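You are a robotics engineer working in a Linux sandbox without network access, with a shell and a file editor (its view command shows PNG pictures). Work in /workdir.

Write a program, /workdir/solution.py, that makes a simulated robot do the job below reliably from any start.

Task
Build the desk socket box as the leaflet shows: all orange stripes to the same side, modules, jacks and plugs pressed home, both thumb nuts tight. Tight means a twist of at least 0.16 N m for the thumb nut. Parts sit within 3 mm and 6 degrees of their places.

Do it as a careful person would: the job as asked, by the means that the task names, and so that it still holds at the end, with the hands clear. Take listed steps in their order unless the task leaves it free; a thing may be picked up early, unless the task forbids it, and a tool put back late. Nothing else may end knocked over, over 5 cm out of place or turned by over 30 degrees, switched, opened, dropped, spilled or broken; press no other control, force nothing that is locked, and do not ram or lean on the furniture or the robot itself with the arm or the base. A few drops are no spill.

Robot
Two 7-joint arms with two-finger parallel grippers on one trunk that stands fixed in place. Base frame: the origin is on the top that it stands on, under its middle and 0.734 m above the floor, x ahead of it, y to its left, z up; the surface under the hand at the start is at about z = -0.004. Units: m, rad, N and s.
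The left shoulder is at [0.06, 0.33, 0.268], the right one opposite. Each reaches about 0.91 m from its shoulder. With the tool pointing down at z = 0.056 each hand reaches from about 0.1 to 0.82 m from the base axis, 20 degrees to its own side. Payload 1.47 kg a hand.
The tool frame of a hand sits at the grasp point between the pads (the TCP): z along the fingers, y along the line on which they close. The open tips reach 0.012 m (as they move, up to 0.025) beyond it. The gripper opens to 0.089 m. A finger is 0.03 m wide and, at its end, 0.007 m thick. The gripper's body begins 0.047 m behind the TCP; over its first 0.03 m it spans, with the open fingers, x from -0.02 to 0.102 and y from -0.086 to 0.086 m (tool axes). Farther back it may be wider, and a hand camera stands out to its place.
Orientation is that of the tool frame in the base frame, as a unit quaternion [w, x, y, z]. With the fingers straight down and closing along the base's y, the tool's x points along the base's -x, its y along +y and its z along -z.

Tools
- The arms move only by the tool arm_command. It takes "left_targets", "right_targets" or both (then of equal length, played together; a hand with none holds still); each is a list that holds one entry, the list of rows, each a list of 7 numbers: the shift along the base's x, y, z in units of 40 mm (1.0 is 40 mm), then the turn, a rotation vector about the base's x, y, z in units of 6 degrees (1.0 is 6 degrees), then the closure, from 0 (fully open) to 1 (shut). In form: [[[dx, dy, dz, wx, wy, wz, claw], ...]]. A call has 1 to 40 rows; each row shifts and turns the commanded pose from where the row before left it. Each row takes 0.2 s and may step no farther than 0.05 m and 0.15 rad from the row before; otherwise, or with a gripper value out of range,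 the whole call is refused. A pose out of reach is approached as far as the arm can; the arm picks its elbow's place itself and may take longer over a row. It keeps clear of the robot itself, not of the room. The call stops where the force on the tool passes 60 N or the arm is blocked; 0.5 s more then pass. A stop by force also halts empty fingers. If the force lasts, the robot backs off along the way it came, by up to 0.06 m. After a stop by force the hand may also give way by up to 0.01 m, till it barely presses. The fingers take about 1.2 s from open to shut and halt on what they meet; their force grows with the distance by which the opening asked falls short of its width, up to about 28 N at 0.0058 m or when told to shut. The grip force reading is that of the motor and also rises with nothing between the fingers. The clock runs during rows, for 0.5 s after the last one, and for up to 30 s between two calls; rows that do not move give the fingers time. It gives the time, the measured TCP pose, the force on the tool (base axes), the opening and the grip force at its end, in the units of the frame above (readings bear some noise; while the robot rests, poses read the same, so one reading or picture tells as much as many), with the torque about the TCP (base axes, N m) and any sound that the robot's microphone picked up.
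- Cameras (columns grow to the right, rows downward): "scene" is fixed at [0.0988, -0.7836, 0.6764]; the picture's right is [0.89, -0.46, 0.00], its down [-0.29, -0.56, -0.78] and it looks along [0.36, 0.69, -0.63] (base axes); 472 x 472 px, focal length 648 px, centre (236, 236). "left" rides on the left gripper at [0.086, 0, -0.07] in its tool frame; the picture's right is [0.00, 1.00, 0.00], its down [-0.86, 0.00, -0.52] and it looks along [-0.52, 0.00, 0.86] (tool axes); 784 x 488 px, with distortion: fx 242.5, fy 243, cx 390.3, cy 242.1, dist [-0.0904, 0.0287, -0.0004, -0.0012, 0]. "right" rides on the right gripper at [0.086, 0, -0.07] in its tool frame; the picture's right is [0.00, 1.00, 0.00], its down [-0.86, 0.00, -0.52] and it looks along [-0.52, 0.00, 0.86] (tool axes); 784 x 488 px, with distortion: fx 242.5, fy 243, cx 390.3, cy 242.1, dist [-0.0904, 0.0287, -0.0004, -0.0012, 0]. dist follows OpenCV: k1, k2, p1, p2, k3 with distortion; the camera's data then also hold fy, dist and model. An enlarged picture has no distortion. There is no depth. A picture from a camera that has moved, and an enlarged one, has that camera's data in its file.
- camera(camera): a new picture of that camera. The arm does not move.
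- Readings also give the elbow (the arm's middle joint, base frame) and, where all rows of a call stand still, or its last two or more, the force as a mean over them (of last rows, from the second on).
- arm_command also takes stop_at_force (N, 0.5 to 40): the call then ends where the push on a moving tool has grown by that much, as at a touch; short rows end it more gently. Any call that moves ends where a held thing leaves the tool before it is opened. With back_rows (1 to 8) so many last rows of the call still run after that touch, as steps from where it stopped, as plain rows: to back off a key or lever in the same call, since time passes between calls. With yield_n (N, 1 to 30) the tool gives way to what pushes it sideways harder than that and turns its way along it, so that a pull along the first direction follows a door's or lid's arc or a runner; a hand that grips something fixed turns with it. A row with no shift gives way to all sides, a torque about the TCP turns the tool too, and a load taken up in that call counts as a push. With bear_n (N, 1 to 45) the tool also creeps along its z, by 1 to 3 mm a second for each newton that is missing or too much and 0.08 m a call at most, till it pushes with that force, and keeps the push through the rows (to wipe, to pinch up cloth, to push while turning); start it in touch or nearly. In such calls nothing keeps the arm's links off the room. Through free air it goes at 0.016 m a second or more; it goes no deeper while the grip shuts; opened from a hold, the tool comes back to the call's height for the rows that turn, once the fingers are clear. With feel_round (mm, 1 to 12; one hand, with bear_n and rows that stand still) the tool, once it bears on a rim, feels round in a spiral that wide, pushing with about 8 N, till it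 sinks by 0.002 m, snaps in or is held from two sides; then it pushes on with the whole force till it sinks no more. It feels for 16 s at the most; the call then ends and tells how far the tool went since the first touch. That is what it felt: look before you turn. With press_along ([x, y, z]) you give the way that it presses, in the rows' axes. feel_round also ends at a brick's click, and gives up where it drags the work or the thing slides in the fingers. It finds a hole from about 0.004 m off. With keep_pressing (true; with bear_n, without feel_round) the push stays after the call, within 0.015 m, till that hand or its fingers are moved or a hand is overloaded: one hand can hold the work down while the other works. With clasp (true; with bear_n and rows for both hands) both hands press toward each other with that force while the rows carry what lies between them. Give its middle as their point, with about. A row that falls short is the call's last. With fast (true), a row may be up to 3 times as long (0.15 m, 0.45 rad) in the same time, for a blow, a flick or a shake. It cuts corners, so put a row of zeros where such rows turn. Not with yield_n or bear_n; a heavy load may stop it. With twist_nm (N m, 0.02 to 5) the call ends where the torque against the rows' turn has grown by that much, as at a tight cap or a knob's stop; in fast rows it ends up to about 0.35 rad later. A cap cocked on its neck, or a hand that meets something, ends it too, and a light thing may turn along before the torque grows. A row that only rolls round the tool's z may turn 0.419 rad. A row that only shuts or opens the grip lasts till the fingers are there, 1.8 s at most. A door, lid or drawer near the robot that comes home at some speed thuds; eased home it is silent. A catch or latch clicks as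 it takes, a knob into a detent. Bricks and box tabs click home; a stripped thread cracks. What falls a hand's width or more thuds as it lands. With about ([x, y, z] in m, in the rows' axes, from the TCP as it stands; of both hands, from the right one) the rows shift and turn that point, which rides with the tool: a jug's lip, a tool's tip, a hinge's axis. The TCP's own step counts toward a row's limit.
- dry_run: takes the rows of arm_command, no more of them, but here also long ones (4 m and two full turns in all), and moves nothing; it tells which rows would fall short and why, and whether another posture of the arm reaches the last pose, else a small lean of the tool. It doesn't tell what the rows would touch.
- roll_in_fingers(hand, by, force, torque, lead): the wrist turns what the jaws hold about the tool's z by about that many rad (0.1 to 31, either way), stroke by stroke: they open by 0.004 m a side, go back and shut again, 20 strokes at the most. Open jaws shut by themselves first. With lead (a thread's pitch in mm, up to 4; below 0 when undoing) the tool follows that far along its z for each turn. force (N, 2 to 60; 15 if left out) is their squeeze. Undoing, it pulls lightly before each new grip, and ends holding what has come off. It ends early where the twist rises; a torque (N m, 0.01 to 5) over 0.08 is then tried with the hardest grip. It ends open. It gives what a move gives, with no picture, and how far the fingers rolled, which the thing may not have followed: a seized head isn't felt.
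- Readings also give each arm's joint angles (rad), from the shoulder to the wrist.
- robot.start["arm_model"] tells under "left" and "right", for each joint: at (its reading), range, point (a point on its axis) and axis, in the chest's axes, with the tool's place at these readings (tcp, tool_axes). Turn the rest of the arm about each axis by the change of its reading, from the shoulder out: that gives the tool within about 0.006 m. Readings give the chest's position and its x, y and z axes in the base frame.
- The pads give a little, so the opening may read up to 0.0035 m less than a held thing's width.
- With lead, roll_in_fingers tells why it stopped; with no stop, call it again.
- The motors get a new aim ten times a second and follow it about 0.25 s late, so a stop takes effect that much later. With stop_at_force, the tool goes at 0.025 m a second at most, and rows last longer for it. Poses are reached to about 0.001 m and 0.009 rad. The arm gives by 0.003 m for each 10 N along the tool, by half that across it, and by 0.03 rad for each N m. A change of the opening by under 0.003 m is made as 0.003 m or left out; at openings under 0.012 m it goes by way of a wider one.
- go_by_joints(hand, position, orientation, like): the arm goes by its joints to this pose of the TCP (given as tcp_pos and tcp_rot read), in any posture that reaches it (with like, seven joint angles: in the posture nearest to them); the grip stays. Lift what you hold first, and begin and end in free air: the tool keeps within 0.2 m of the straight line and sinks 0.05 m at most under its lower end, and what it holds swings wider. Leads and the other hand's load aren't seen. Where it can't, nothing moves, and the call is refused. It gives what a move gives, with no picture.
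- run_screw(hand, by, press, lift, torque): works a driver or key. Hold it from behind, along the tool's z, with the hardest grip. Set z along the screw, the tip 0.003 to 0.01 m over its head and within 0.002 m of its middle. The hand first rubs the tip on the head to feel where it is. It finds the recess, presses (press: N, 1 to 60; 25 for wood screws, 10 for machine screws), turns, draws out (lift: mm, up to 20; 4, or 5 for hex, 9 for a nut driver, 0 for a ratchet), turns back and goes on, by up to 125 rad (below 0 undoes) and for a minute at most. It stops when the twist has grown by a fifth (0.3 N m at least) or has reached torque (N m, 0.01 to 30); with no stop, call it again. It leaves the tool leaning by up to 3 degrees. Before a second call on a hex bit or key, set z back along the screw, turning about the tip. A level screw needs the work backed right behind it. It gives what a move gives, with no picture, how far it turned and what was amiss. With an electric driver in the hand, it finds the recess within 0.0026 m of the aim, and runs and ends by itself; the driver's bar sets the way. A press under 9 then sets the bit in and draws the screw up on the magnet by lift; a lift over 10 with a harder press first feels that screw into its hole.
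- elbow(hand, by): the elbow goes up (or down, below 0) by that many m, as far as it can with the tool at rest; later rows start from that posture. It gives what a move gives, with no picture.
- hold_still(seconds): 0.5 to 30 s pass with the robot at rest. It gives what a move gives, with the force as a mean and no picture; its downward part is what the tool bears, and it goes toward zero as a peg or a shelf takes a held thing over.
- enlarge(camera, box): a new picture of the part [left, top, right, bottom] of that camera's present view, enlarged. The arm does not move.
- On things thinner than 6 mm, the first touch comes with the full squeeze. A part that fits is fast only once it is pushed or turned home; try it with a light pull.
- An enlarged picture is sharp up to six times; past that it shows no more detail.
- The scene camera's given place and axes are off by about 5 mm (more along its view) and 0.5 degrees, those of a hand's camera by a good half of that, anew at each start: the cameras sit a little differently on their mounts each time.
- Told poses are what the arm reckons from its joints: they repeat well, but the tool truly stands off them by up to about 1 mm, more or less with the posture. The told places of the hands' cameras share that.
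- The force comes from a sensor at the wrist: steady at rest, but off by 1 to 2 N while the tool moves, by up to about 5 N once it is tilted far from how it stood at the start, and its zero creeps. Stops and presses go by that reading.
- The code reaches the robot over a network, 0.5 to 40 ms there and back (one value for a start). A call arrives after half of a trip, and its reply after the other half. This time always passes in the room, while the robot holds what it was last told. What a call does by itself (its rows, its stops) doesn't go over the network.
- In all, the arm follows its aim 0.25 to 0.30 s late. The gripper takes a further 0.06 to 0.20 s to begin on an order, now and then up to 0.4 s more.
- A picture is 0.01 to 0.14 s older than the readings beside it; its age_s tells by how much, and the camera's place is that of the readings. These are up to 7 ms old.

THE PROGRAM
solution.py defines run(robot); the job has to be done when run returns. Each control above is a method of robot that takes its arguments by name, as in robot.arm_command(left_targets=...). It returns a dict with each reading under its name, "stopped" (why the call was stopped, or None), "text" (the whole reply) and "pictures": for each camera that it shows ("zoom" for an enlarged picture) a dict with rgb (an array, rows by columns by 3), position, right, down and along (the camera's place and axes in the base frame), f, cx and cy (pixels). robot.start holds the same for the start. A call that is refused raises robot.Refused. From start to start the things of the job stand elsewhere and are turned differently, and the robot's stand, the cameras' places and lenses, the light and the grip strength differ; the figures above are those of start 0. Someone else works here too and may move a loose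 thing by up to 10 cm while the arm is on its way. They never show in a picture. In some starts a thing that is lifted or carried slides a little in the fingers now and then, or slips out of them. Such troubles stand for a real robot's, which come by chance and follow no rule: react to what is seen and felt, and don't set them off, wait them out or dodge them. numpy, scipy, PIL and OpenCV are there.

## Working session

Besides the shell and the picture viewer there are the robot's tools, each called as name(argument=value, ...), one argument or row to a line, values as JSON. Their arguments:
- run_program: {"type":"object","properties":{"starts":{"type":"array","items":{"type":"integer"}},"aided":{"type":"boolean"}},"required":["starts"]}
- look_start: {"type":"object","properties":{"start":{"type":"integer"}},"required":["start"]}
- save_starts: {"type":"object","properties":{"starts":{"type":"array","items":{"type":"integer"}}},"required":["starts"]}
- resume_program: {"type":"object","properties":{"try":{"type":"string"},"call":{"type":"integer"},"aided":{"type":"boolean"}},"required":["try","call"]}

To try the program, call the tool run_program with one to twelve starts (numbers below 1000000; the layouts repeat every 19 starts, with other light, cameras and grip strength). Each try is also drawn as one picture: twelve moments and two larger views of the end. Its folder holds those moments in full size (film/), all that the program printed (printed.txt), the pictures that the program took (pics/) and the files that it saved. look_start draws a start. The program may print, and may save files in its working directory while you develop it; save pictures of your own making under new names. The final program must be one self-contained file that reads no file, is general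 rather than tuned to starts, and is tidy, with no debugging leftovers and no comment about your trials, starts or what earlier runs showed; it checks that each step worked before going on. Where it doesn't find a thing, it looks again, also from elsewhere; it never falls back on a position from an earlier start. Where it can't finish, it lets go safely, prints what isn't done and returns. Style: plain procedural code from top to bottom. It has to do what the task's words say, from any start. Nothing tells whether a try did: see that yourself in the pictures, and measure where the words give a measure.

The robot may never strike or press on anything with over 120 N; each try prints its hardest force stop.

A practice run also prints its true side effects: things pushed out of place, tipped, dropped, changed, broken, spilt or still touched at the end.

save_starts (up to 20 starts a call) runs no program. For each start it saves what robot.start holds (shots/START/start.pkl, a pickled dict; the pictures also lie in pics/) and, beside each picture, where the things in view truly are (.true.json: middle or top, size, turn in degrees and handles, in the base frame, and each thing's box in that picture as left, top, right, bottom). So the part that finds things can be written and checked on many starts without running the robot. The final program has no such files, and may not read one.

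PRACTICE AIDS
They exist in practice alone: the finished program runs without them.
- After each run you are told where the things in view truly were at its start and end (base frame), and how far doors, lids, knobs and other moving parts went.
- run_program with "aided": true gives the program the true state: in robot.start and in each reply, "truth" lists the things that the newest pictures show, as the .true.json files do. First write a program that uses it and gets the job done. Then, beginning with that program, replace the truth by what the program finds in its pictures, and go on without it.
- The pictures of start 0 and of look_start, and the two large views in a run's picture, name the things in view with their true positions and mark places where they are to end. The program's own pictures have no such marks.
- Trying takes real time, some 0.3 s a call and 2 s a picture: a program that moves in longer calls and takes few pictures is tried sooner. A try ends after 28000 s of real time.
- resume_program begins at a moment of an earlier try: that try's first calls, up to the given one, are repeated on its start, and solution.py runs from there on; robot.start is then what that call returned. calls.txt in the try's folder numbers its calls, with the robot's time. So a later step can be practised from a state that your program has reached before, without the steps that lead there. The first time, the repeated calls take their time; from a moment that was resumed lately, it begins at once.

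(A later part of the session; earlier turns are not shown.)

```bash
cd /workdir && wc -c src/*.py && cat src/00_head.py src/10_geometry.py src/25_parts.py src/50_motion.py
```

```text
  385 src/00_head.py
 1403 src/10_geometry.py
 6783 src/20_build.py
 4721 src/25_parts.py
10637 src/30_fit.py
 3651 src/40_arm.py
 6088 src/45_clear.py
 6463 src/50_motion.py
 6078 src/55_look.py
16736 src/60_find.py
 8209 src/70_plan.py
 9419 src/80_handle.py
80573 total
"""Builds the desk socket box: modules, jacks, end caps, thumb nuts and plugs, in the leaflet's order."""
import itertools

import cv2
import numpy as np
from scipy.spatial import ConvexHull
from scipy.spatial.transform import Rotation
from scipy.stats import qmc


class Record:
    """A bundle of named values."""

    def __init__(self, **values):
        vars(self).update(values)
# ---------------------------------------------------------------- poses

MM = 0.001
DEG = np.pi / 180
X, Y, Z = np.eye(3)


def unit(v):
    return v / np.maximum(np.linalg.norm(v, axis=-1, keepdims=True), 1e-12)


def turn(vector):
    return cv2.Rodrigues(np.asarray(vector, float))[0]


def turn_between(a, b):
    """The rotation vector that takes the axes of pose a to those of pose b."""
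    return Rotation.from_matrix(b[:3, :3] @ a[:3, :3].T).as_rotvec()


def pose(axes=np.eye(3), place=(0, 0, 0)):
    t = np.eye(4)
    t[:3, :3], t[:3, 3] = axes, place
    return t


def inverse(t):
    return pose(t[:3, :3].T, -t[:3, :3].T @ t[:3, 3])


def shifted(t, by):
    """A pose, or a batch of them, shifted."""
    t = np.array(t)
    t[..., :3, 3] += by
    return t


def nudged(t, step, about):
    """Pose t shifted by step[:3] and turned by step[3:] about a point."""
    r = turn(step[3:])
    return pose(r @ t[:3, :3], about + r @ (t[:3, 3] - about) + step[:3])


def apply(t, points):
    return points @ t[:3, :3].T + t[:3, 3]


def wrap(angle):
    return (angle + np.pi) % (2 * np.pi) - np.pi


def corners(lo, hi):
    return np.array(list(itertools.product(*zip(lo, hi))))


def level(t):
    """Pose t with its z axis set upright."""
    return pose(turn(np.cross(t[:3, 2], Z)) @ t[:3, :3], t[:3, 3])


def nearest_turn(axes):
    u, _, vt = np.linalg.svd(axes)
    return u @ vt
# ---------------------------------------------------------------- the kit

PITCH, DECK, FLOOR, STUD = 48.0, 45.5, 5.0, 158.6  # housing: bay to bay, top face, top of the foot plate, middle to stud
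LEAFLET_LEAN = 25 * DEG


def module_shape(paint, *face):
    return shape_of(4, block(20.3, 20.3, (0, 24), "black", 0.3, weight=0.7), block(22.5, 22.5, (24, 32), paint, 0.8),
                    marking((0, -19.2), (20, 2), 32, "orange", paint, weight=1.5), *face)


def socket_shape(paint):
    return module_shape(paint, *[opening((x, 2), 2.3, 32, 1.1, "hole", paint, 8) for x in (-9.5, 9.5)])


def outlet_shape(paint):
    return module_shape(paint, *[opening((x, 2), (7.5, 8.3), 32, 1, "hole", paint) for x in (-10.5, 10.5)])


def jack_shape(paint):
    return shape_of(2, block(7.3, 8.1, (0, 15), paint, 0.4), block(8.5, 9.5, (15, 24), paint, 0.7))


def plug_shape(paint, x, y, top):
    return shape_of(3, block(x, y, (19, top), paint, 2.5), *[block((p - 2, p + 2), 2, (0, 20), "steel", 2, weight=0.5) for p in (-9.5, 9.5)])


def housing_shape():
    bays = [opening(((i - 2.5) * PITCH, 0), 20.85, DECK, 1.45, "steel", "steel", weight=0.7) for i in range(6)]
    studs = [block((x - 3, x + 3), 3, (FLOOR, 54), "black", 3, "black", 0.2) for x in (-STUD, STUD)]
    return shape_of(8, block(186, 38, (0, FLOOR), "black", weight=0.7), block(148.1, 32.9, (FLOOR, DECK), "steel", 0.4, weight=0.7),
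                    marking((0, -28.5), (145.1, 2.5), DECK, "orange", "steel", weight=1.5), *bays, *studs)


SHAPES = {
    "housing": housing_shape(),
    "leaflet": shape_of(20, block(212, (0, 3), (0, 297), "white")),
    "stand": shape_of(6, block(95, 25, (0, 27), "wood")),
    "switch module": module_shape("white", block(9, (-9, 16), (32, 34.8), "red", 0.8, "white")),
    "white socket module": socket_shape("white"),
    "red socket module": socket_shape("red"),
    "charging module": module_shape("black", opening((0, 8), (6.25, 2.55), 32, 1, "hole", "black"), opening((0, -4), (4.3, 1.55), 32, 1, "hole", "black")),
    "data module": outlet_shape("grey"),
    "phone module": outlet_shape("blue"),
    **{paint + " jack": jack_shape(paint) for paint in ("yellow", "green", "purple", "red")},
    "end cap": shape_of(4, block((-9.9, 23.9), 32.9, (0, 40), "black", 0.3), marking((0, 0), 3.5, 40, "hole", "black", 12, 2)),
    "thumb nut": shape_of(3, disc(12, (0, 14), "brass"), marking((0, 0), 3, 14, "hole", "brass", 12)),
    "charger": plug_shape("white", 18, 12.9, 61),
    "adaptor": plug_shape("black", 19.8, 14.8, 69),
    "stick light": shape_of(2, block(10, 5, (12, 47), "green", 1.5), block(7, 3.3, (46, 48), "white", 0.4, "green"), block(6, 2.25, (0, 12), "steel", weight=0.5)),
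}


def kind(paints, lies, grip, turns, entry, proud):
    """How a part shows and usually lies, the box to hold it by, in how many turns it is the same,
    and how far above its seat it enters and may be let go."""
    return Record(paints=paints, lies=lies, grip=grip, turns=turns, entry=entry * MM, proud=proud * MM, grasps=None)


MODULES = {"switch module": "white", "white socket module": "white", "red socket module": "red",
           "charging module": "black", "data module": "black", "phone module": "blue"}
JACKS = ("yellow jack", "green jack", "purple jack", "red jack")
KINDS = {
    **{name: kind((paint, "orange", "black"), Z, 1, 1, 24, 6) for name, paint in MODULES.items()},
    **{name: kind(name.split()[:1], X, 1, 2, 15, 6) for name in JACKS},
    "end cap": kind(("black",), Z, 0, 1, 49, 0),
    "thumb nut": kind(("yellow",), Z, 0, 12, 9, 7),
    "charger": kind(("white",), Y, 0, 2, 19, 8),
    "adaptor": kind(("black",), Y, 0, 2, 19, 8),
    "stick light": kind(("green",), Y, 0, 2, 12, 3),
}


def in_bay(bay, x, y, z):
    """A place on a seated module, in the housing's frame."""
    return pose(place=np.array([(bay - 2.5) * PITCH + x, y, DECK - 24 + z]) * MM)


def on_stud(end, z):
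    return pose(turn(Z * np.pi * (end < 0)).round(), np.array([end * STUD, 0, z]) * MM)


# the leaflet's steps: what goes where, in the frame of the housing, whose stripe is at -y like those of the modules
STEPS = [
    [(name, in_bay(bay, 0, 0, 0)) for bay, name in enumerate(MODULES)],
    [(name, in_bay(4 + i // 2, 21 * (i % 2) - 10.5, 2, 17)) for i, name in enumerate(JACKS)],
    [("end cap", on_stud(end, FLOOR)) for end in (-1, 1)],
    [("thumb nut", on_stud(end, FLOOR + 40)) for end in (-1, 1)],
    [("charger", in_bay(1, 0, 2, 13)), ("adaptor", in_bay(2, 0, 2, 13)), ("stick light", in_bay(3, 0, 8, 20))],
]


def new_thing(name, margin):
    return Record(name=name, shape=SHAPES[name], kind=KINDS.get(name), pose=None, rating=0.0, margin=margin, seated=False, seat=None, last_seen=None)
# ---------------------------------------------------------------- moving

DOWN = np.diag([-1.0, 1.0, -1.0])


class Setback(Exception):
    """A step didn't go as planned."""


def note(cell, reply):
    """Takes over the readings of a reply."""
    for arm in cell.arms:
        read = {key[len(arm.hand) + 1:]: np.array(value) for key, value in reply.items() if key.startswith(arm.hand + "_")}
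        arm.tool = pose(Rotation.from_quat(np.roll(read["tcp_rot"], -1)).as_matrix(), read["tcp_pos"])
        arm.q, arm.force, arm.moment, arm.width = read["joint angles"], read["force"], read["moment"], float(read["gripper_width"])
    log(reply)  # dev
    return reply


def rows_through(start, poses, opening, stride):
    """Rows for straight lines through the poses, in steps of at most stride."""
    rows = []
    for a, b in zip([start, *poses], poses):
        shift, spin = b[:3, 3] - a[:3, 3], turn_between(a, b)
        count = int(max(np.linalg.norm(shift) / stride, np.linalg.norm(spin) / 0.145)) + 1
        rows += [[*(shift / count / 0.04), *(spin / count / (6 * DEG)), claw_for(opening)]] * count
    return [[float(v) for v in row] for row in rows]


def claw_for(opening):
    return float(np.clip(1 - opening / WIDEST, 0, 1))


def command(cell, arm, rows, **options):
    for first in range(0, len(rows), 40):
        reply = note(cell, cell.robot.arm_command(**{arm.hand + "_targets": [rows[first:first + 40]]}, **options))
        if reply["stopped"]:
            break
    return reply


def stay(cell, arm, count, **options):
    return command(cell, arm, [[0.0] * 6 + [claw_for(arm.opening)]] * count, **options)


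def set_opening(cell, arm, opening):
    if abs(opening - arm.opening) > 1e-4:
        arm.opening = opening
        stay(cell, arm, 1)


def glide(cell, arm, *poses, stride=0.045, **options):
    return command(cell, arm, rows_through(arm.tool, poses, arm.opening, stride), **options)


def off_by(a, b):
    """A distance between two poses, in which a radian counts as ten centimetres."""
    return np.linalg.norm(a[:3, 3] - b[:3, 3]) + 0.1 * np.linalg.norm(turn_between(a, b))


def line(a, b, count):
    """Poses on the straight way from a to b."""
    spin = turn_between(a, b)
    return np.array([pose(turn(spin * s) @ a[:3, :3], a[:3, 3] * (1 - s) + b[:3, 3] * s) for s in np.linspace(0, 1, count)])


def keeps_clear(arm, tools, q, boxes, opening):
    """Whether the arm and its load stay off everything on a way; near its ends, as far off as they are there."""
    gap = np.minimum(np.min([hand_gaps(tools, w, boxes) for w in {arm.width, opening}], 0), arm_gaps(arm, q, boxes))
    if arm.held:
        gap = np.minimum(gap, load_gaps(tools, arm.held.shape, arm.in_hand, boxes))
    gone = 0.1 * np.cumsum([0] + [off_by(a, b) for a, b in zip(tools, tools[1:])])
    return (gap >= np.minimum(0.016, np.minimum(gap[0] + gone, gap[-1] + gone[-1] - gone) - 2 * MM)).all()


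def ways(arm, target, q, boxes, opening):
    """Clear ways to the target, the lowest first: straight up, across by the joints from stop to stop, straight down."""
    front = joints_for(arm, pose(DOWN, arm.shoulder * (1, 1, 0) + (0.28, -0.1 * arm.side, 0.2))[None])[0][0]
    front[6] = (arm.q[6] + q[6]) / 2
    halfway = [(arm.q + q) / 2] if abs(q[0] + q[2] - arm.q[0] - arm.q[2]) > 1.1 else []
    low, high = sorted((arm.tool[2, 3], target[2, 3]))
    for via, height in itertools.product((halfway, [front]), (low, *(high + np.array([0, 0.02, 0.045, 0.08, 0.12, 0.17, 0.23, 0.3])))):
        joints = np.array([arm.q, *via, q])
        stops = np.array([arm.tool, *tools_at(arm, joints[1:-1]), target])
        stops[:, 2, 3] = np.maximum(stops[:, 2, 3], height)
        high_joints, slack = joints_for(arm, stops, joints)
        if slack[0] <= -1 or slack[1:].min() < 0.03:
            continue
        turns = [np.linspace(a, b, int(np.abs(b - a).max() / 0.04) + 2) for a, b in zip(high_joints, high_joints[1:])]
        across = np.vstack(turns)
        tools = np.vstack([line(arm.tool, stops[0], 8), tools_at(arm, across), line(stops[-1], target, 8)])
        angles = np.vstack([np.linspace(arm.q, high_joints[0], 8), across, np.linspace(high_joints[-1], q, 8)])
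        if keeps_clear(arm, tools, angles, boxes, opening):
            yield stops, high_joints


def by_joints(cell, arm, target, q):
    quaternion = np.roll(Rotation.from_matrix(target[:3, :3]).as_quat(), 1)
    return note(cell, cell.robot.go_by_joints(hand=arm.hand, position=target[:3, 3].tolist(), orientation=quaternion.tolist(), like=q.tolist()))


def arrived(arm, reply, target):
    if reply["stopped"] or off_by(arm.tool, target) > 6 * MM:
        raise Setback("the %s arm didn't arrive: %s" % (arm.hand, reply["stopped"]))


def travel(cell, arm, target, opening=None):
    """Takes the tool to a pose in free air, and then sets the opening of empty fingers."""
    q, slack = joints_for(arm, target[None])
    if slack[0] < 0:
        raise Setback("a pose is out of the %s arm's reach" % arm.hand)
    opening = arm.opening if opening is None else opening
    width = arm.width if arm.held else opening
    boxes = obstacles(cell) + arm_solids(other_of(cell, arm))
    if np.abs(q[0] - arm.q).max() < 0.5 and keeps_clear(arm, line(arm.tool, target, 16), np.linspace(arm.q, q[0], 16), boxes, width):
        arm.opening = opening
        return arrived(arm, glide(cell, arm, target), target)
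    for _ in range(4):
        for stops, joints in ways(arm, target, q[0], boxes, width):
            if stops[0][2, 3] > arm.tool[2, 3] + 4 * MM:
                arrived(arm, glide(cell, arm, stops[0]), stops[0])
            try:
                for stop, angles in zip(stops[1:], joints[1:]):
                    arrived(arm, by_joints(cell, arm, stop, angles), stop)
            except cell.robot.Refused as refusal:
                log("refused", refusal, arm.hand, "from", arm.tool[:3, 3], arm.q, "to", stop[:3, 3], angles)  # dev
                arrived(arm, glide(cell, arm, shifted(arm.tool, Z * 0.04)), arm.tool)
                break
            log("travel", arm.hand, len(stops), "level", stops[-1][2, 3], "planned", joints[-1], "off", np.abs(arm.q - joints[-1]).max())  # dev
            if off_by(stops[-1], target) > 1 * MM or opening != arm.opening:
                arm.opening = opening
                arrived(arm, glide(cell, arm, target), target)
            return
    raise Setback("found no clear way for the %s arm" % arm.hand)
```

```bash
cd /workdir && cat src/45_clear.py src/55_look.py src/70_plan.py
```

```text
# ---------------------------------------------------------------- keeping clear

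def tip_of(opening):
    """How far the finger tips reach beyond the TCP."""
    return np.sqrt(0.055 ** 2 - (opening / 2 - 0.00895) ** 2) - 0.03004


def hand_balls(opening):
    """Middles and radii of balls that cover a hand, in its tool frame."""
    tip, half = tip_of(opening) / MM, opening / 2 / MM
    side = [(x, half + 3.5, tip - z, 3.5) for x in np.linspace(-12.5, 12.5, 7) for z in (3.5, 8)]
    side += [(x, half + 6.5, tip - z, 6.5) for x in (-9.5, 0, 9.5) for z in (16.5, 24, 32, 40)]
    side += [(0, half + 12, tip - 47, 13), (0, half + 26, tip - 61, 15), (0, half / 2 + 30.5, tip / 2 - 76, 15)]
    side += [(2, 28, -71, 24), (0, 17, -105, 36), (-38, 10, -95, 20)]
    middle = [(2, 0, -71, 24), (88, 0, -78, 21), (66, 0, -95, 13), (46, 0, -108, 14), (0, 0, -140, 42), (0, 0, -175, 43)]
    balls = np.vstack([side, np.multiply(side, (1, -1, 1, 1)), middle]) * MM
    return balls[:, :3], balls[:, 3]


def hand_screens(opening):
    """Boxes of the fingers and the gripper's body, which hide things from its camera."""
    tip, half = tip_of(opening), opening / 2
    side = np.array([[(-0.016, half, tip - 0.012), (0.016, half + 0.007, tip)],
                     [(-0.016, half, tip - 0.045), (0.016, half + 0.013, tip - 0.010)],
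                     [(-0.016, half + 0.003, tip - 0.080), (0.016, half + 0.040, tip - 0.040)]])
    return np.vstack([side, np.sort(side * (1, -1, 1), 1), [[(-0.025, -0.055, -0.09), (0.027, 0.055, -0.046)]]])


def link_balls(arm, q):
    link, middle, radius = arm.balls
    frames = joint_frames(arm, q)[:, link]
    return np.einsum("nbij,bj->nbi", frames[..., :3, :3], middle) + frames[..., :3, 3], radius


def box_at(place, half):
    return np.array([np.subtract(place, half), np.add(place, half)])


def fixtures():
    """The robot's own mast and the feet of its arms: pose, box and the margin round it."""
    mast = pose(turn(-Y * 0.24), (0, 0, 0.1))
    feet = [(np.eye(4), box_at((0.052, y, -0.01), (0.087, 0.065, 0.01)), 1 * MM) for y in (-0.33, 0.33)]
    return feet + [(np.eye(4), box_at((0, 0, 0), (0.005, 0.005, 0.02)), 0.052), (mast, box_at((0, 0, 0.4), (0, 0, 0.4)), 0.035),
                   (np.eye(4), box_at((-0.02, 0, 0.088), (0.1, 0.027, 0.014)), 7 * MM)]


def solids(cell, *ignore):
    """What stands on the desk, as pose, box and the margin round it."""
    found = fixtures() + [(np.eye(4), box_at(arm.shoulder * (1, 1, 0.5), (0, 0, 0.135)), 0.063) for arm in cell.arms]
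    for thing in cell.things:
        if thing.pose is not None and thing not in ignore:
            found += [(thing.pose, box, 0.5 * MM if thing.seated else thing.margin) for box in thing.shape["boxes"]]
    return found


def obstacles(cell, *ignore):
    """Everything that the hands have to keep off: the solids, the desk, the leaflet's prop and the wall behind it."""
    found = solids(cell, *ignore) + [(np.eye(4), box_at((0, 0, cell.desk - 1), (2, 2, 1)), 0.8 * MM)]
    found += [(np.eye(4), box_at(arm.shoulder, (0, 0, 0.1)), 0.095) for arm in cell.arms]
    leaflets = [cell.leaflet.pose]
    if cell.leaflet.pose is None:
        leaflets = [pose(turn(Z * (yaw - np.pi / 2))) @ pose(turn(-X * LEAFLET_LEAN), (0, 0.46, 0)) for yaw in (-0.25, 0.25)]
    for t in leaflets:
        found.append((t, box_at((0, 0.07, 0.15), (0.2 + 0.2 * (t is not cell.leaflet.pose), 0.06, 0.14)), 7 * MM))
        found.append((t @ pose(turn(X * LEAFLET_LEAN)), box_at((0, 1.19, 0), (2, 1, 2)), 0.0))
    return found


def arm_solids(arm):
    links, radii = link_balls(arm, arm.q[None])
    hand = [(apply(arm.tool, np.array([0.02, 0, z])), 0.11) for z in (-0.05, -0.15)]
    return [(np.eye(4), box_at(middle, 0), radius + 0.03) for middle, radius in [*zip(links[0], radii), *hand]]


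def other_of(cell, arm):
    return cell.arms[cell.arms[0] is arm]


def gaps(tools, middles, radii, boxes, most=0.02):
    """For a body of balls at each of a batch of poses, the least gap to the boxes, up to the most that matters."""
    balls = (tools[:, :3].transpose(1, 0, 2).reshape(-1, 4) @ np.vstack([middles.T, np.ones(len(middles))])).astype(np.float32)
    return ball_gaps(balls.reshape(3, len(tools), len(middles)), np.broadcast_to(radii, len(middles)).astype(np.float32), boxes, most)


def ball_gaps(balls, radii, boxes, most):
    least = np.full(balls.shape[1], most)
    lo, hi = (balls - radii).min(2), (balls + radii).max(2)
    for t, box, margin in boxes:
        middle, half = apply(t, (box[0] + box[1]) / 2)[:, None], (box[1] - box[0])[:, None] / 2
        extent = np.abs(t[:3, :3]) @ half + margin + most
        near = ((lo < middle + extent) & (hi > middle - extent)).all(0)
        if near.any():
            local = t[:3, :3].T.astype(np.float32) @ (balls[:, near].reshape(3, -1) - middle.astype(np.float32))
            out = np.abs(local) - half.astype(np.float32)
            gap = np.sqrt((np.maximum(out, 0) ** 2).sum(0)) + np.minimum(out.max(0), 0)
            least[near] = np.minimum(least[near], (gap.reshape(-1, len(radii)) - radii).min(1) - margin)
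    return least


def room_at(points, boxes, most=0.02):
    return ball_gaps(points.T[..., None], np.zeros(1), boxes, most)


def spread_over(poses, points):
    return points @ poses[:, :3, :3].transpose(0, 2, 1) + poses[:, None, :3, 3]


def hand_gaps(tools, opening, boxes, most=0.02):
    middles, radii = hand_balls(opening)
    return np.minimum(*[gaps(tools, middles[part], radii[part], boxes, most) for part in (radii < 0.01, radii > 0.01)])


def arm_gaps(arm, q, boxes):
    """The gaps of the forearm and the wrist; the upper arm can't meet anything."""
    middles, radii = link_balls(arm, q)
    return ball_gaps(middles[:, 8:].transpose(2, 0, 1), radii[8:], boxes, 0.05)


def hull_points(shape):
    return np.vstack([corners(*box) for box in shape["boxes"]])


def load_gaps(tools, shape, in_hand, boxes):
    hull = np.vstack([list(itertools.product(*np.linspace(*box, 3).T)) for box in shape["boxes"]])
    return gaps(tools, apply(in_hand, hull), 0, boxes)
# ---------------------------------------------------------------- the hand cameras

def enlarged(cell, arm, box):
    picture = cell.robot.enlarge(camera=arm.hand, box=[int(round(v)) for v in box])["pictures"]["zoom"]
    tool = camera_pose(picture) @ inverse(arm.told_camera)
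    view = make_view(picture, tool @ arm.camera)
    view.update(arm=arm, tool=tool, width=arm.width)
    keep(cell, arm, picture, view)  # dev
    return view


def view_of(cell, arm, points):
    """An enlarged picture that shows these points, as far as the camera sees them."""
    lens = arm.lens
    seen = apply(inverse(arm.tool @ arm.camera), points)
    seen[:, 2] = np.maximum(seen[:, 2], 0.5 * np.linalg.norm(seen[:, :2], axis=1))
    matrix = np.array([[lens["f"], 0, lens["cx"]], [0, lens["fy"], lens["cy"]], [0, 0, 1]], float)
    pixels = cv2.projectPoints(seen, np.zeros(3), np.zeros(3), matrix, np.array(lens["dist"], float))[0][:, 0]
    size = np.array(lens["rgb"].shape[1::-1])
    lo, hi = np.clip([pixels.min(0), pixels.max(0)], 0, size)
    half = size / 2 * np.clip(((hi - lo) / size).max(), 1 / 6, 0.75)
    middle = np.clip((lo + hi) / 2, half, size - half)
    return enlarged(cell, arm, [*(middle - half), *(middle + half)])


def finger_shape(opening):
    """The edges of the finger tips that a hand's own camera sees."""
    tip, dark, edges = tip_of(opening) / MM, contrast("black", "desk"), []
    for s in (-1, 1):
        y = s * opening / 2 / MM
        edges += [edge((-11, y - 0.1 * s, tip - 1.2), (11, y - 0.1 * s, tip - 1.2), -s * Y, Z, dark, 0, True),
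                  edge((-14.1, y - 0.1 * s, tip - 4), (-14.1, y - 0.1 * s, tip - 34), -s * Y, -X, dark, 0, True),
                  edge((16, y + 7 * s, tip - 5), (16, y + 7 * s, tip - 18), X, s * Y, dark, 0, True),
                  edge((15.1, y + 2.6 * s, tip - 1), (15.1, y + 6.2 * s, tip - 1), X, Z, dark, 0, True, 3)]
    return dict(edges=edge_table(edges), boxes=np.zeros((0, 2, 3)), spacing=2 * MM)


def calibrate(cell, arm):
    """Finds how the camera truly sits on the hand, from pictures of the fingers; the share of their edges found."""
    views, shapes = [], []
    for opening in (0.027, 0.058, 0.085):
        set_opening(cell, arm, opening)
        shapes.append(finger_shape(arm.width))
        tips = box_at((0, 0, tip_of(arm.width) - 0.017), (0.022, arm.width / 2 + 0.013, 0.023))
        views.append(view_of(cell, arm, apply(arm.tool, corners(*tips))))
        views[-1]["camera"] = arm.told_camera
    t, origin = np.eye(4), np.zeros(3)
    for span in ((5, 5, 5, 0, 0, 0), (2, 2, 2, 10, 10, 10)):
        t, _ = search_pose(views[1], shapes[1], t, origin, np.array(span) * MM, 2 * MM, 4000)
    t, share = polish_pose(views, shapes, t, origin, np.array([4, 4, 4, 8, 8, 8]) * MM, np.eye(4), 2 * MM, np.array([1, 0.7, 0.5, 0.3, 0.2]) * MM)
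    arm.camera = inverse(t) @ arm.told_camera
    log("calibrated", arm.hand, t[:3, 3] / MM, turn_between(np.eye(4), t) / DEG, share)  # dev
    return share


def new_cell(robot):
    start = robot.start
    cell = Record(robot=robot, arms=[new_arm(start, hand) for hand in ("left", "right")], desk=-0.004, dice=np.random.default_rng(0),
                  housing=new_thing("housing", 0.3 * MM), leaflet=new_thing("leaflet", 7 * MM), stand=new_thing("stand", 2 * MM))
    cell.parts = [new_thing(name, 2.5 * MM) for step in STEPS for name, _ in step]
    cell.things = [cell.housing, cell.leaflet, cell.stand, *cell.parts]
    note(cell, start)
    for arm in cell.arms:
        arm.lens = start["pictures"][arm.hand]
        arm.camera = arm.told_camera = inverse(arm.tool) @ camera_pose(arm.lens)
    return cell


def strain(slack, gap):
    """What it costs to come near a joint's limit or an obstacle; without end beyond them."""
    cost = 3 * np.clip(1 - slack / 0.45, 0, None) ** 2 + 3 * np.clip(1 - gap / (8 * MM), 0, None) ** 2
    return np.where((slack > 0.06) & (gap > 0), cost, np.inf)


def effort(arm, q):
    return 0.15 * np.abs(q - arm.q).max(-1)


def vantages(cell, middle, distance, arms):
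    """Arms and tool poses for a look at a point from above, the best first."""
    yaws, slants = np.arange(0, 360, 20) * DEG, np.array([(0, 13), (0, 30), (-25, 25), (-40, 30)]) * DEG
    axes = np.array([turn(Z * yaw) @ DOWN @ turn(Y * lean) for yaw in yaws for lean, _ in slants])
    lean, off = np.tile(slants, (len(yaws), 1)).T
    eyes = middle - distance * (np.cos(off)[:, None] * axes[:, :, 2] - np.sin(off)[:, None] * axes[:, :, 0])
    boxes, found = obstacles(cell), []
    for arm in arms:
        tools = np.array([pose(r, eye - r @ arm.camera[:3, 3]) for r, eye in zip(axes, eyes)])
        q, slack = joints_for(arm, tools)
        gap = np.minimum(hand_gaps(tools, arm.width, boxes, 0.05), arm_gaps(arm, q, boxes)) - 0.03
        cost = strain(slack, gap) + effort(arm, q) + off - lean
        found += [(c, arm, tool) for c, tool in zip(cost, tools) if np.isfinite(c)]
    return [(arm, tool) for _, arm, tool in sorted(found, key=lambda f: f[0])]


def park(cell, arm):
    """Takes an arm out of the other's way."""
    place = np.array([0.22, 0.63 * arm.side, 0.3])
    if np.linalg.norm(arm.tool[:3, 3] - place) > 0.02:
        spots = np.array([pose(turn(Z * yaw) @ DOWN, place) for yaw in np.arange(0, 360, 30) * DEG])
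        q, slack = joints_for(arm, spots)
        travel(cell, arm, spots[np.argmin(strain(slack, 1) + effort(arm, q))])


def reach(cell, arm, target, opening=None):
    park(cell, other_of(cell, arm))
    travel(cell, arm, target, opening)


def go_and_look(cell, middle, distance):
    """Takes a camera over a point, by chance in one of the better ways, and gives its arm."""
    choices = vantages(cell, middle, distance, [arm for arm in cell.arms if not arm.held])[:6]
    for i in np.argsort(np.arange(len(choices)) + 6 * cell.dice.random(len(choices)))[:3]:
        try:
            reach(cell, *choices[i])
            return choices[i][0]
        except Setback as setback:
            log(setback)  # dev
            continue
    raise Setback("found no place to look from")
# ---------------------------------------------------------------- choosing grasps

SPARE = 0.012  # how much wider than a part the fingers come down on it
RELAY = 2.0  # the cost of putting a part down to take it anew


def grasps_across(part, closing, box):
    """Poses of the tool that close along an axis on a box of a part, each with its width, its flaws and its direction."""
    width, face = np.abs(closing) @ (box[1] - box[0]), box * (1 - np.abs(closing))
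    cover, area = grid(*face, np.ptp(face, axis=0).max() / 16) - face.mean(0), np.prod(box[1] - box[0]) / width
    first = X if closing[2] else -Z
    for angle in np.arange(0, 360, 5) * DEG:
        axes = turn(closing * angle) @ np.column_stack([np.cross(closing, first), closing, first])
        points = cover @ axes
        shifts, depths = (v.ravel() for v in np.meshgrid(np.arange(-10, 11, 5) * MM, points[:, 2].min() + np.r_[4:13:1.5, 14:30:3] * MM))
        held = (np.abs(points[:, 0] - shifts[:, None]) < 0.014) & (np.abs(points[:, 2] - depths[:, None] + 0.019) < 0.018)
        share = held / np.maximum(held.sum(1, keepdims=True), 1)
        middles = share @ points
        leverage = np.sqrt(np.maximum(share @ (points ** 2).sum(1) - (middles ** 2).sum(1), 1e-12))
        aside = np.linalg.norm((middles @ axes.T + face.mean(0) - part.shape["middle"])[:, :2], axis=1)
        flaws = (3 * MM / leverage) ** 2 + 20e-6 / (held.mean(1) * area + 1e-9) + (aside / 0.012) ** 2 + (shifts / 0.025) ** 2 + (depths / 0.06) ** 2
        places = np.column_stack([shifts, 0 * shifts, depths - tip_of(width)]) @ axes.T + face.mean(0) + np.abs(closing) * box.mean(0)
        yield [(pose(axes, place), width, flaw) for place, flaw in zip(places, flaws) if flaw < 3]


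def grasps_of(part):
    """Many poses of the tool on a part; those of a group differ only by a shift."""
    if part.kind.grasps is None:
        box = part.shape["boxes"][part.kind.grip]
        ways_to_close = [(X, box), (Y, box)]
        if part.name == "thumb nut":
            ways_to_close = [(Y, np.array([(-3, -12, 0), (3, 12, 14)]) * MM)]
        if part.name in JACKS:
            ways_to_close.append((Z, np.array([part.shape["boxes"][0, 0], (*part.shape["boxes"][0, 1, :2], box[1, 2])])))
        groups = [group for closing, box in ways_to_close for sign in (-1, 1) for group in grasps_across(part, sign * closing, box)]
        found = [(*grasp, i) for i, group in enumerate(groups) for grasp in group]
        part.kind.grasps = Record(**dict(zip(("poses", "widths", "flaws", "groups"), map(np.array, zip(*found)))))
    return part.kind.grasps


def some_of(grasps, chosen):
    return Record(**{key: values[chosen] for key, values in vars(grasps).items()})


def alike(part, t):
    """The poses in which a part looks the same as in t."""
    return np.array([t @ pose(turn(Z * 2 * np.pi * i / part.kind.turns)) for i in range(part.kind.turns)])


def heights(tools, widths):
    """How high the lowest point of the shut hand is at each pose."""
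    lowest = np.zeros(len(tools))
    for width in np.unique(widths):
        middles, radii = hand_balls(width)
        same = widths == width
        lowest[same] = (tools[same, 2, :3] @ middles.T - radii - 2 * MM * (radii > 0.01)).min(1) + tools[same, 2, 3]
    return lowest - 2.2 * MM * np.abs(2 * tools[:, 2, 0] * tools[:, 2, 2])


def hold_costs(cell, part, poses, grasps, spare=SPARE, ease=8 * MM):
    """What it costs each arm to hold a part at each of some poses by each grasp; without end where it can't."""
    costs = np.full((len(poses), 2, len(grasps.poses)), np.inf)
    upward = np.einsum("ni,gij->ngj", poses[:, 2, :3], grasps.poses[:, :3, :3])
    n, g = np.nonzero((upward[..., 2] < -0.05) & (np.abs(upward[..., 1]) < 0.3))
    above = heights(poses[n] @ grasps.poses[g], grasps.widths[g]) > cell.desk + 2 * MM
    n, g = n[above], g[above]
    tools, gap = poses[n] @ grasps.poses[g], np.zeros(len(n))
    boxes = [box for box in obstacles(cell, part) if box[1][1, 2] != cell.desk]
    tall = [box for box in boxes if apply(box[0], box[1][1])[2] > 0.09]
    for width in np.unique(grasps.widths[g]):
        same = grasps.widths[g] == width
        checks = ((0, width, boxes), (0, width + spare, boxes), (0.03, width + spare, tall), (0.06, width + spare, tall))
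        gap[same] = np.min([hand_gaps(shifted(tools[same], Z * rise), opening, some, ease) for rise, opening, some in checks], 0)
    n, g, tools, gap = (v[gap > 0] for v in (n, g, tools, gap))
    if len(n):
        _, first, group = np.unique(n * 10 ** 6 + grasps.groups[g], return_index=True, return_inverse=True)
        for side, arm in enumerate(cell.arms):
            q, slack = joints_for(arm, tools[first])
            slack = np.minimum(slack, joints_for(arm, shifted(tools[first], Z * 0.07), q)[1])
            room = np.minimum(gap * 8 * MM / ease, arm_gaps(arm, q, boxes)[group] - 5 * MM)
            costs[n, side, g] = strain(slack[group], room) + np.arccos(np.clip(-tools[:, 2, 2], -1, 1)) ** 2
    return costs


def free_spots(cell, part, count):
    """Poses by chance in which a part could rest in the open, well within the desk."""
    places = grid((0.13, -0.47, 0), (0.52, 0.37, 0), 0.015) + Z * (cell.desk + 0.01)
    size = np.linalg.norm(part.shape["hi"] - part.shape["lo"]) / 2
    room = room_at(places, solids(cell, part) + obstacles(cell)[-2:], size + 0.06) - size
    chance = np.clip(room - 0.012, 1e-6, None) ** 3
    rests = part.shape["rests"]
    likely = np.array([1 + 6 * (t[2, 2] > 0.99) + 6 * (abs(t[2, :3] @ part.kind.lies) > 0.9) for t in rests])
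    picks = zip(cell.dice.choice(places, count, p=chance / chance.sum()), cell.dice.choice(len(rests), count, p=likely / likely.sum()))
    spots = []
    for place, i in picks:
        t = pose(turn(Z * cell.dice.uniform(0, 2 * np.pi))) @ rests[i]
        spots.append(shifted(t, (place - apply(t, part.shape["middle"])) * (1, 1, 0) + Z * cell.desk))
    return np.array(spots)


def seat_costs(cell, part, seats, grasps):
    """The costs of bringing a part to each of the seats; an upright hand, or else one with its camera on top, sees them best."""
    camera_side = grasps.poses[:, 2, 0]
    slant = np.where(camera_side > 0, 2.5, 12) * camera_side ** 2 + 1.5 * np.abs(camera_side)
    return hold_costs(cell, part, shifted(seats, Z * part.kind.proud), grasps, 6 * MM, 3 * MM) + slant + grasps.flaws


def plan_move(cell, part, seats):
    """The next move of a part on its best way to one of the seats: there at once, or first to a spot on the desk."""
    grasps, starts = grasps_of(part), alike(part, part.pose)
    here, there = hold_costs(cell, part, starts, grasps) + grasps.flaws, seat_costs(cell, part, seats, grasps)
    goals, onward = seats, there
    if (here.min(0) + there.min(0)).min() > RELAY + there.min() + 1.0:
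        fits = [heights(t @ grasps.poses, grasps.widths) > 2.5 * MM for t in part.shape["rests"]]
        order = np.argsort(grasps.flaws + np.minimum(here.min((0, 1)), 9) + np.minimum(there.min((0, 1)), 9))
        marks = np.column_stack([grasps.groups, *fits, np.isfinite(here).any((0, 1)), np.isfinite(there).any((0, 1))])
        few = order[np.unique(marks[order], axis=0, return_index=True)[1]]
        grasps, here, there = some_of(grasps, few), here[..., few], there[..., few]
        spots = free_spots(cell, part, 150)
        costs, onward = hold_costs(cell, part, spots, grasps), there
        for _ in range(3):
            from_spots = (costs + grasps.flaws + onward.min(0)).min((1, 2))
            onward = np.vstack([there, costs + RELAY + from_spots[:, None, None]])
        goals = np.vstack([seats, spots])
    total = here.min(0) + onward.min(0)
    side, g = np.unravel_index(np.argmin(total), total.shape)
    log("plan", part.name, total[side, g], "direct", (here.min(0) + there.min(0)).min(), "here", here.min(), "there", there.min())  # dev
    if np.isinf(total[side, g]):
        raise Setback("found no way to carry the %s" % part.name)
    goal = np.argmin(onward[:, side, g])
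    return Record(arm=cell.arms[side], start=starts[np.argmin(here[:, side, g])], grasp=grasps.poses[g], width=grasps.widths[g],
                  goal=goals[goal], final=goal < len(seats))
```

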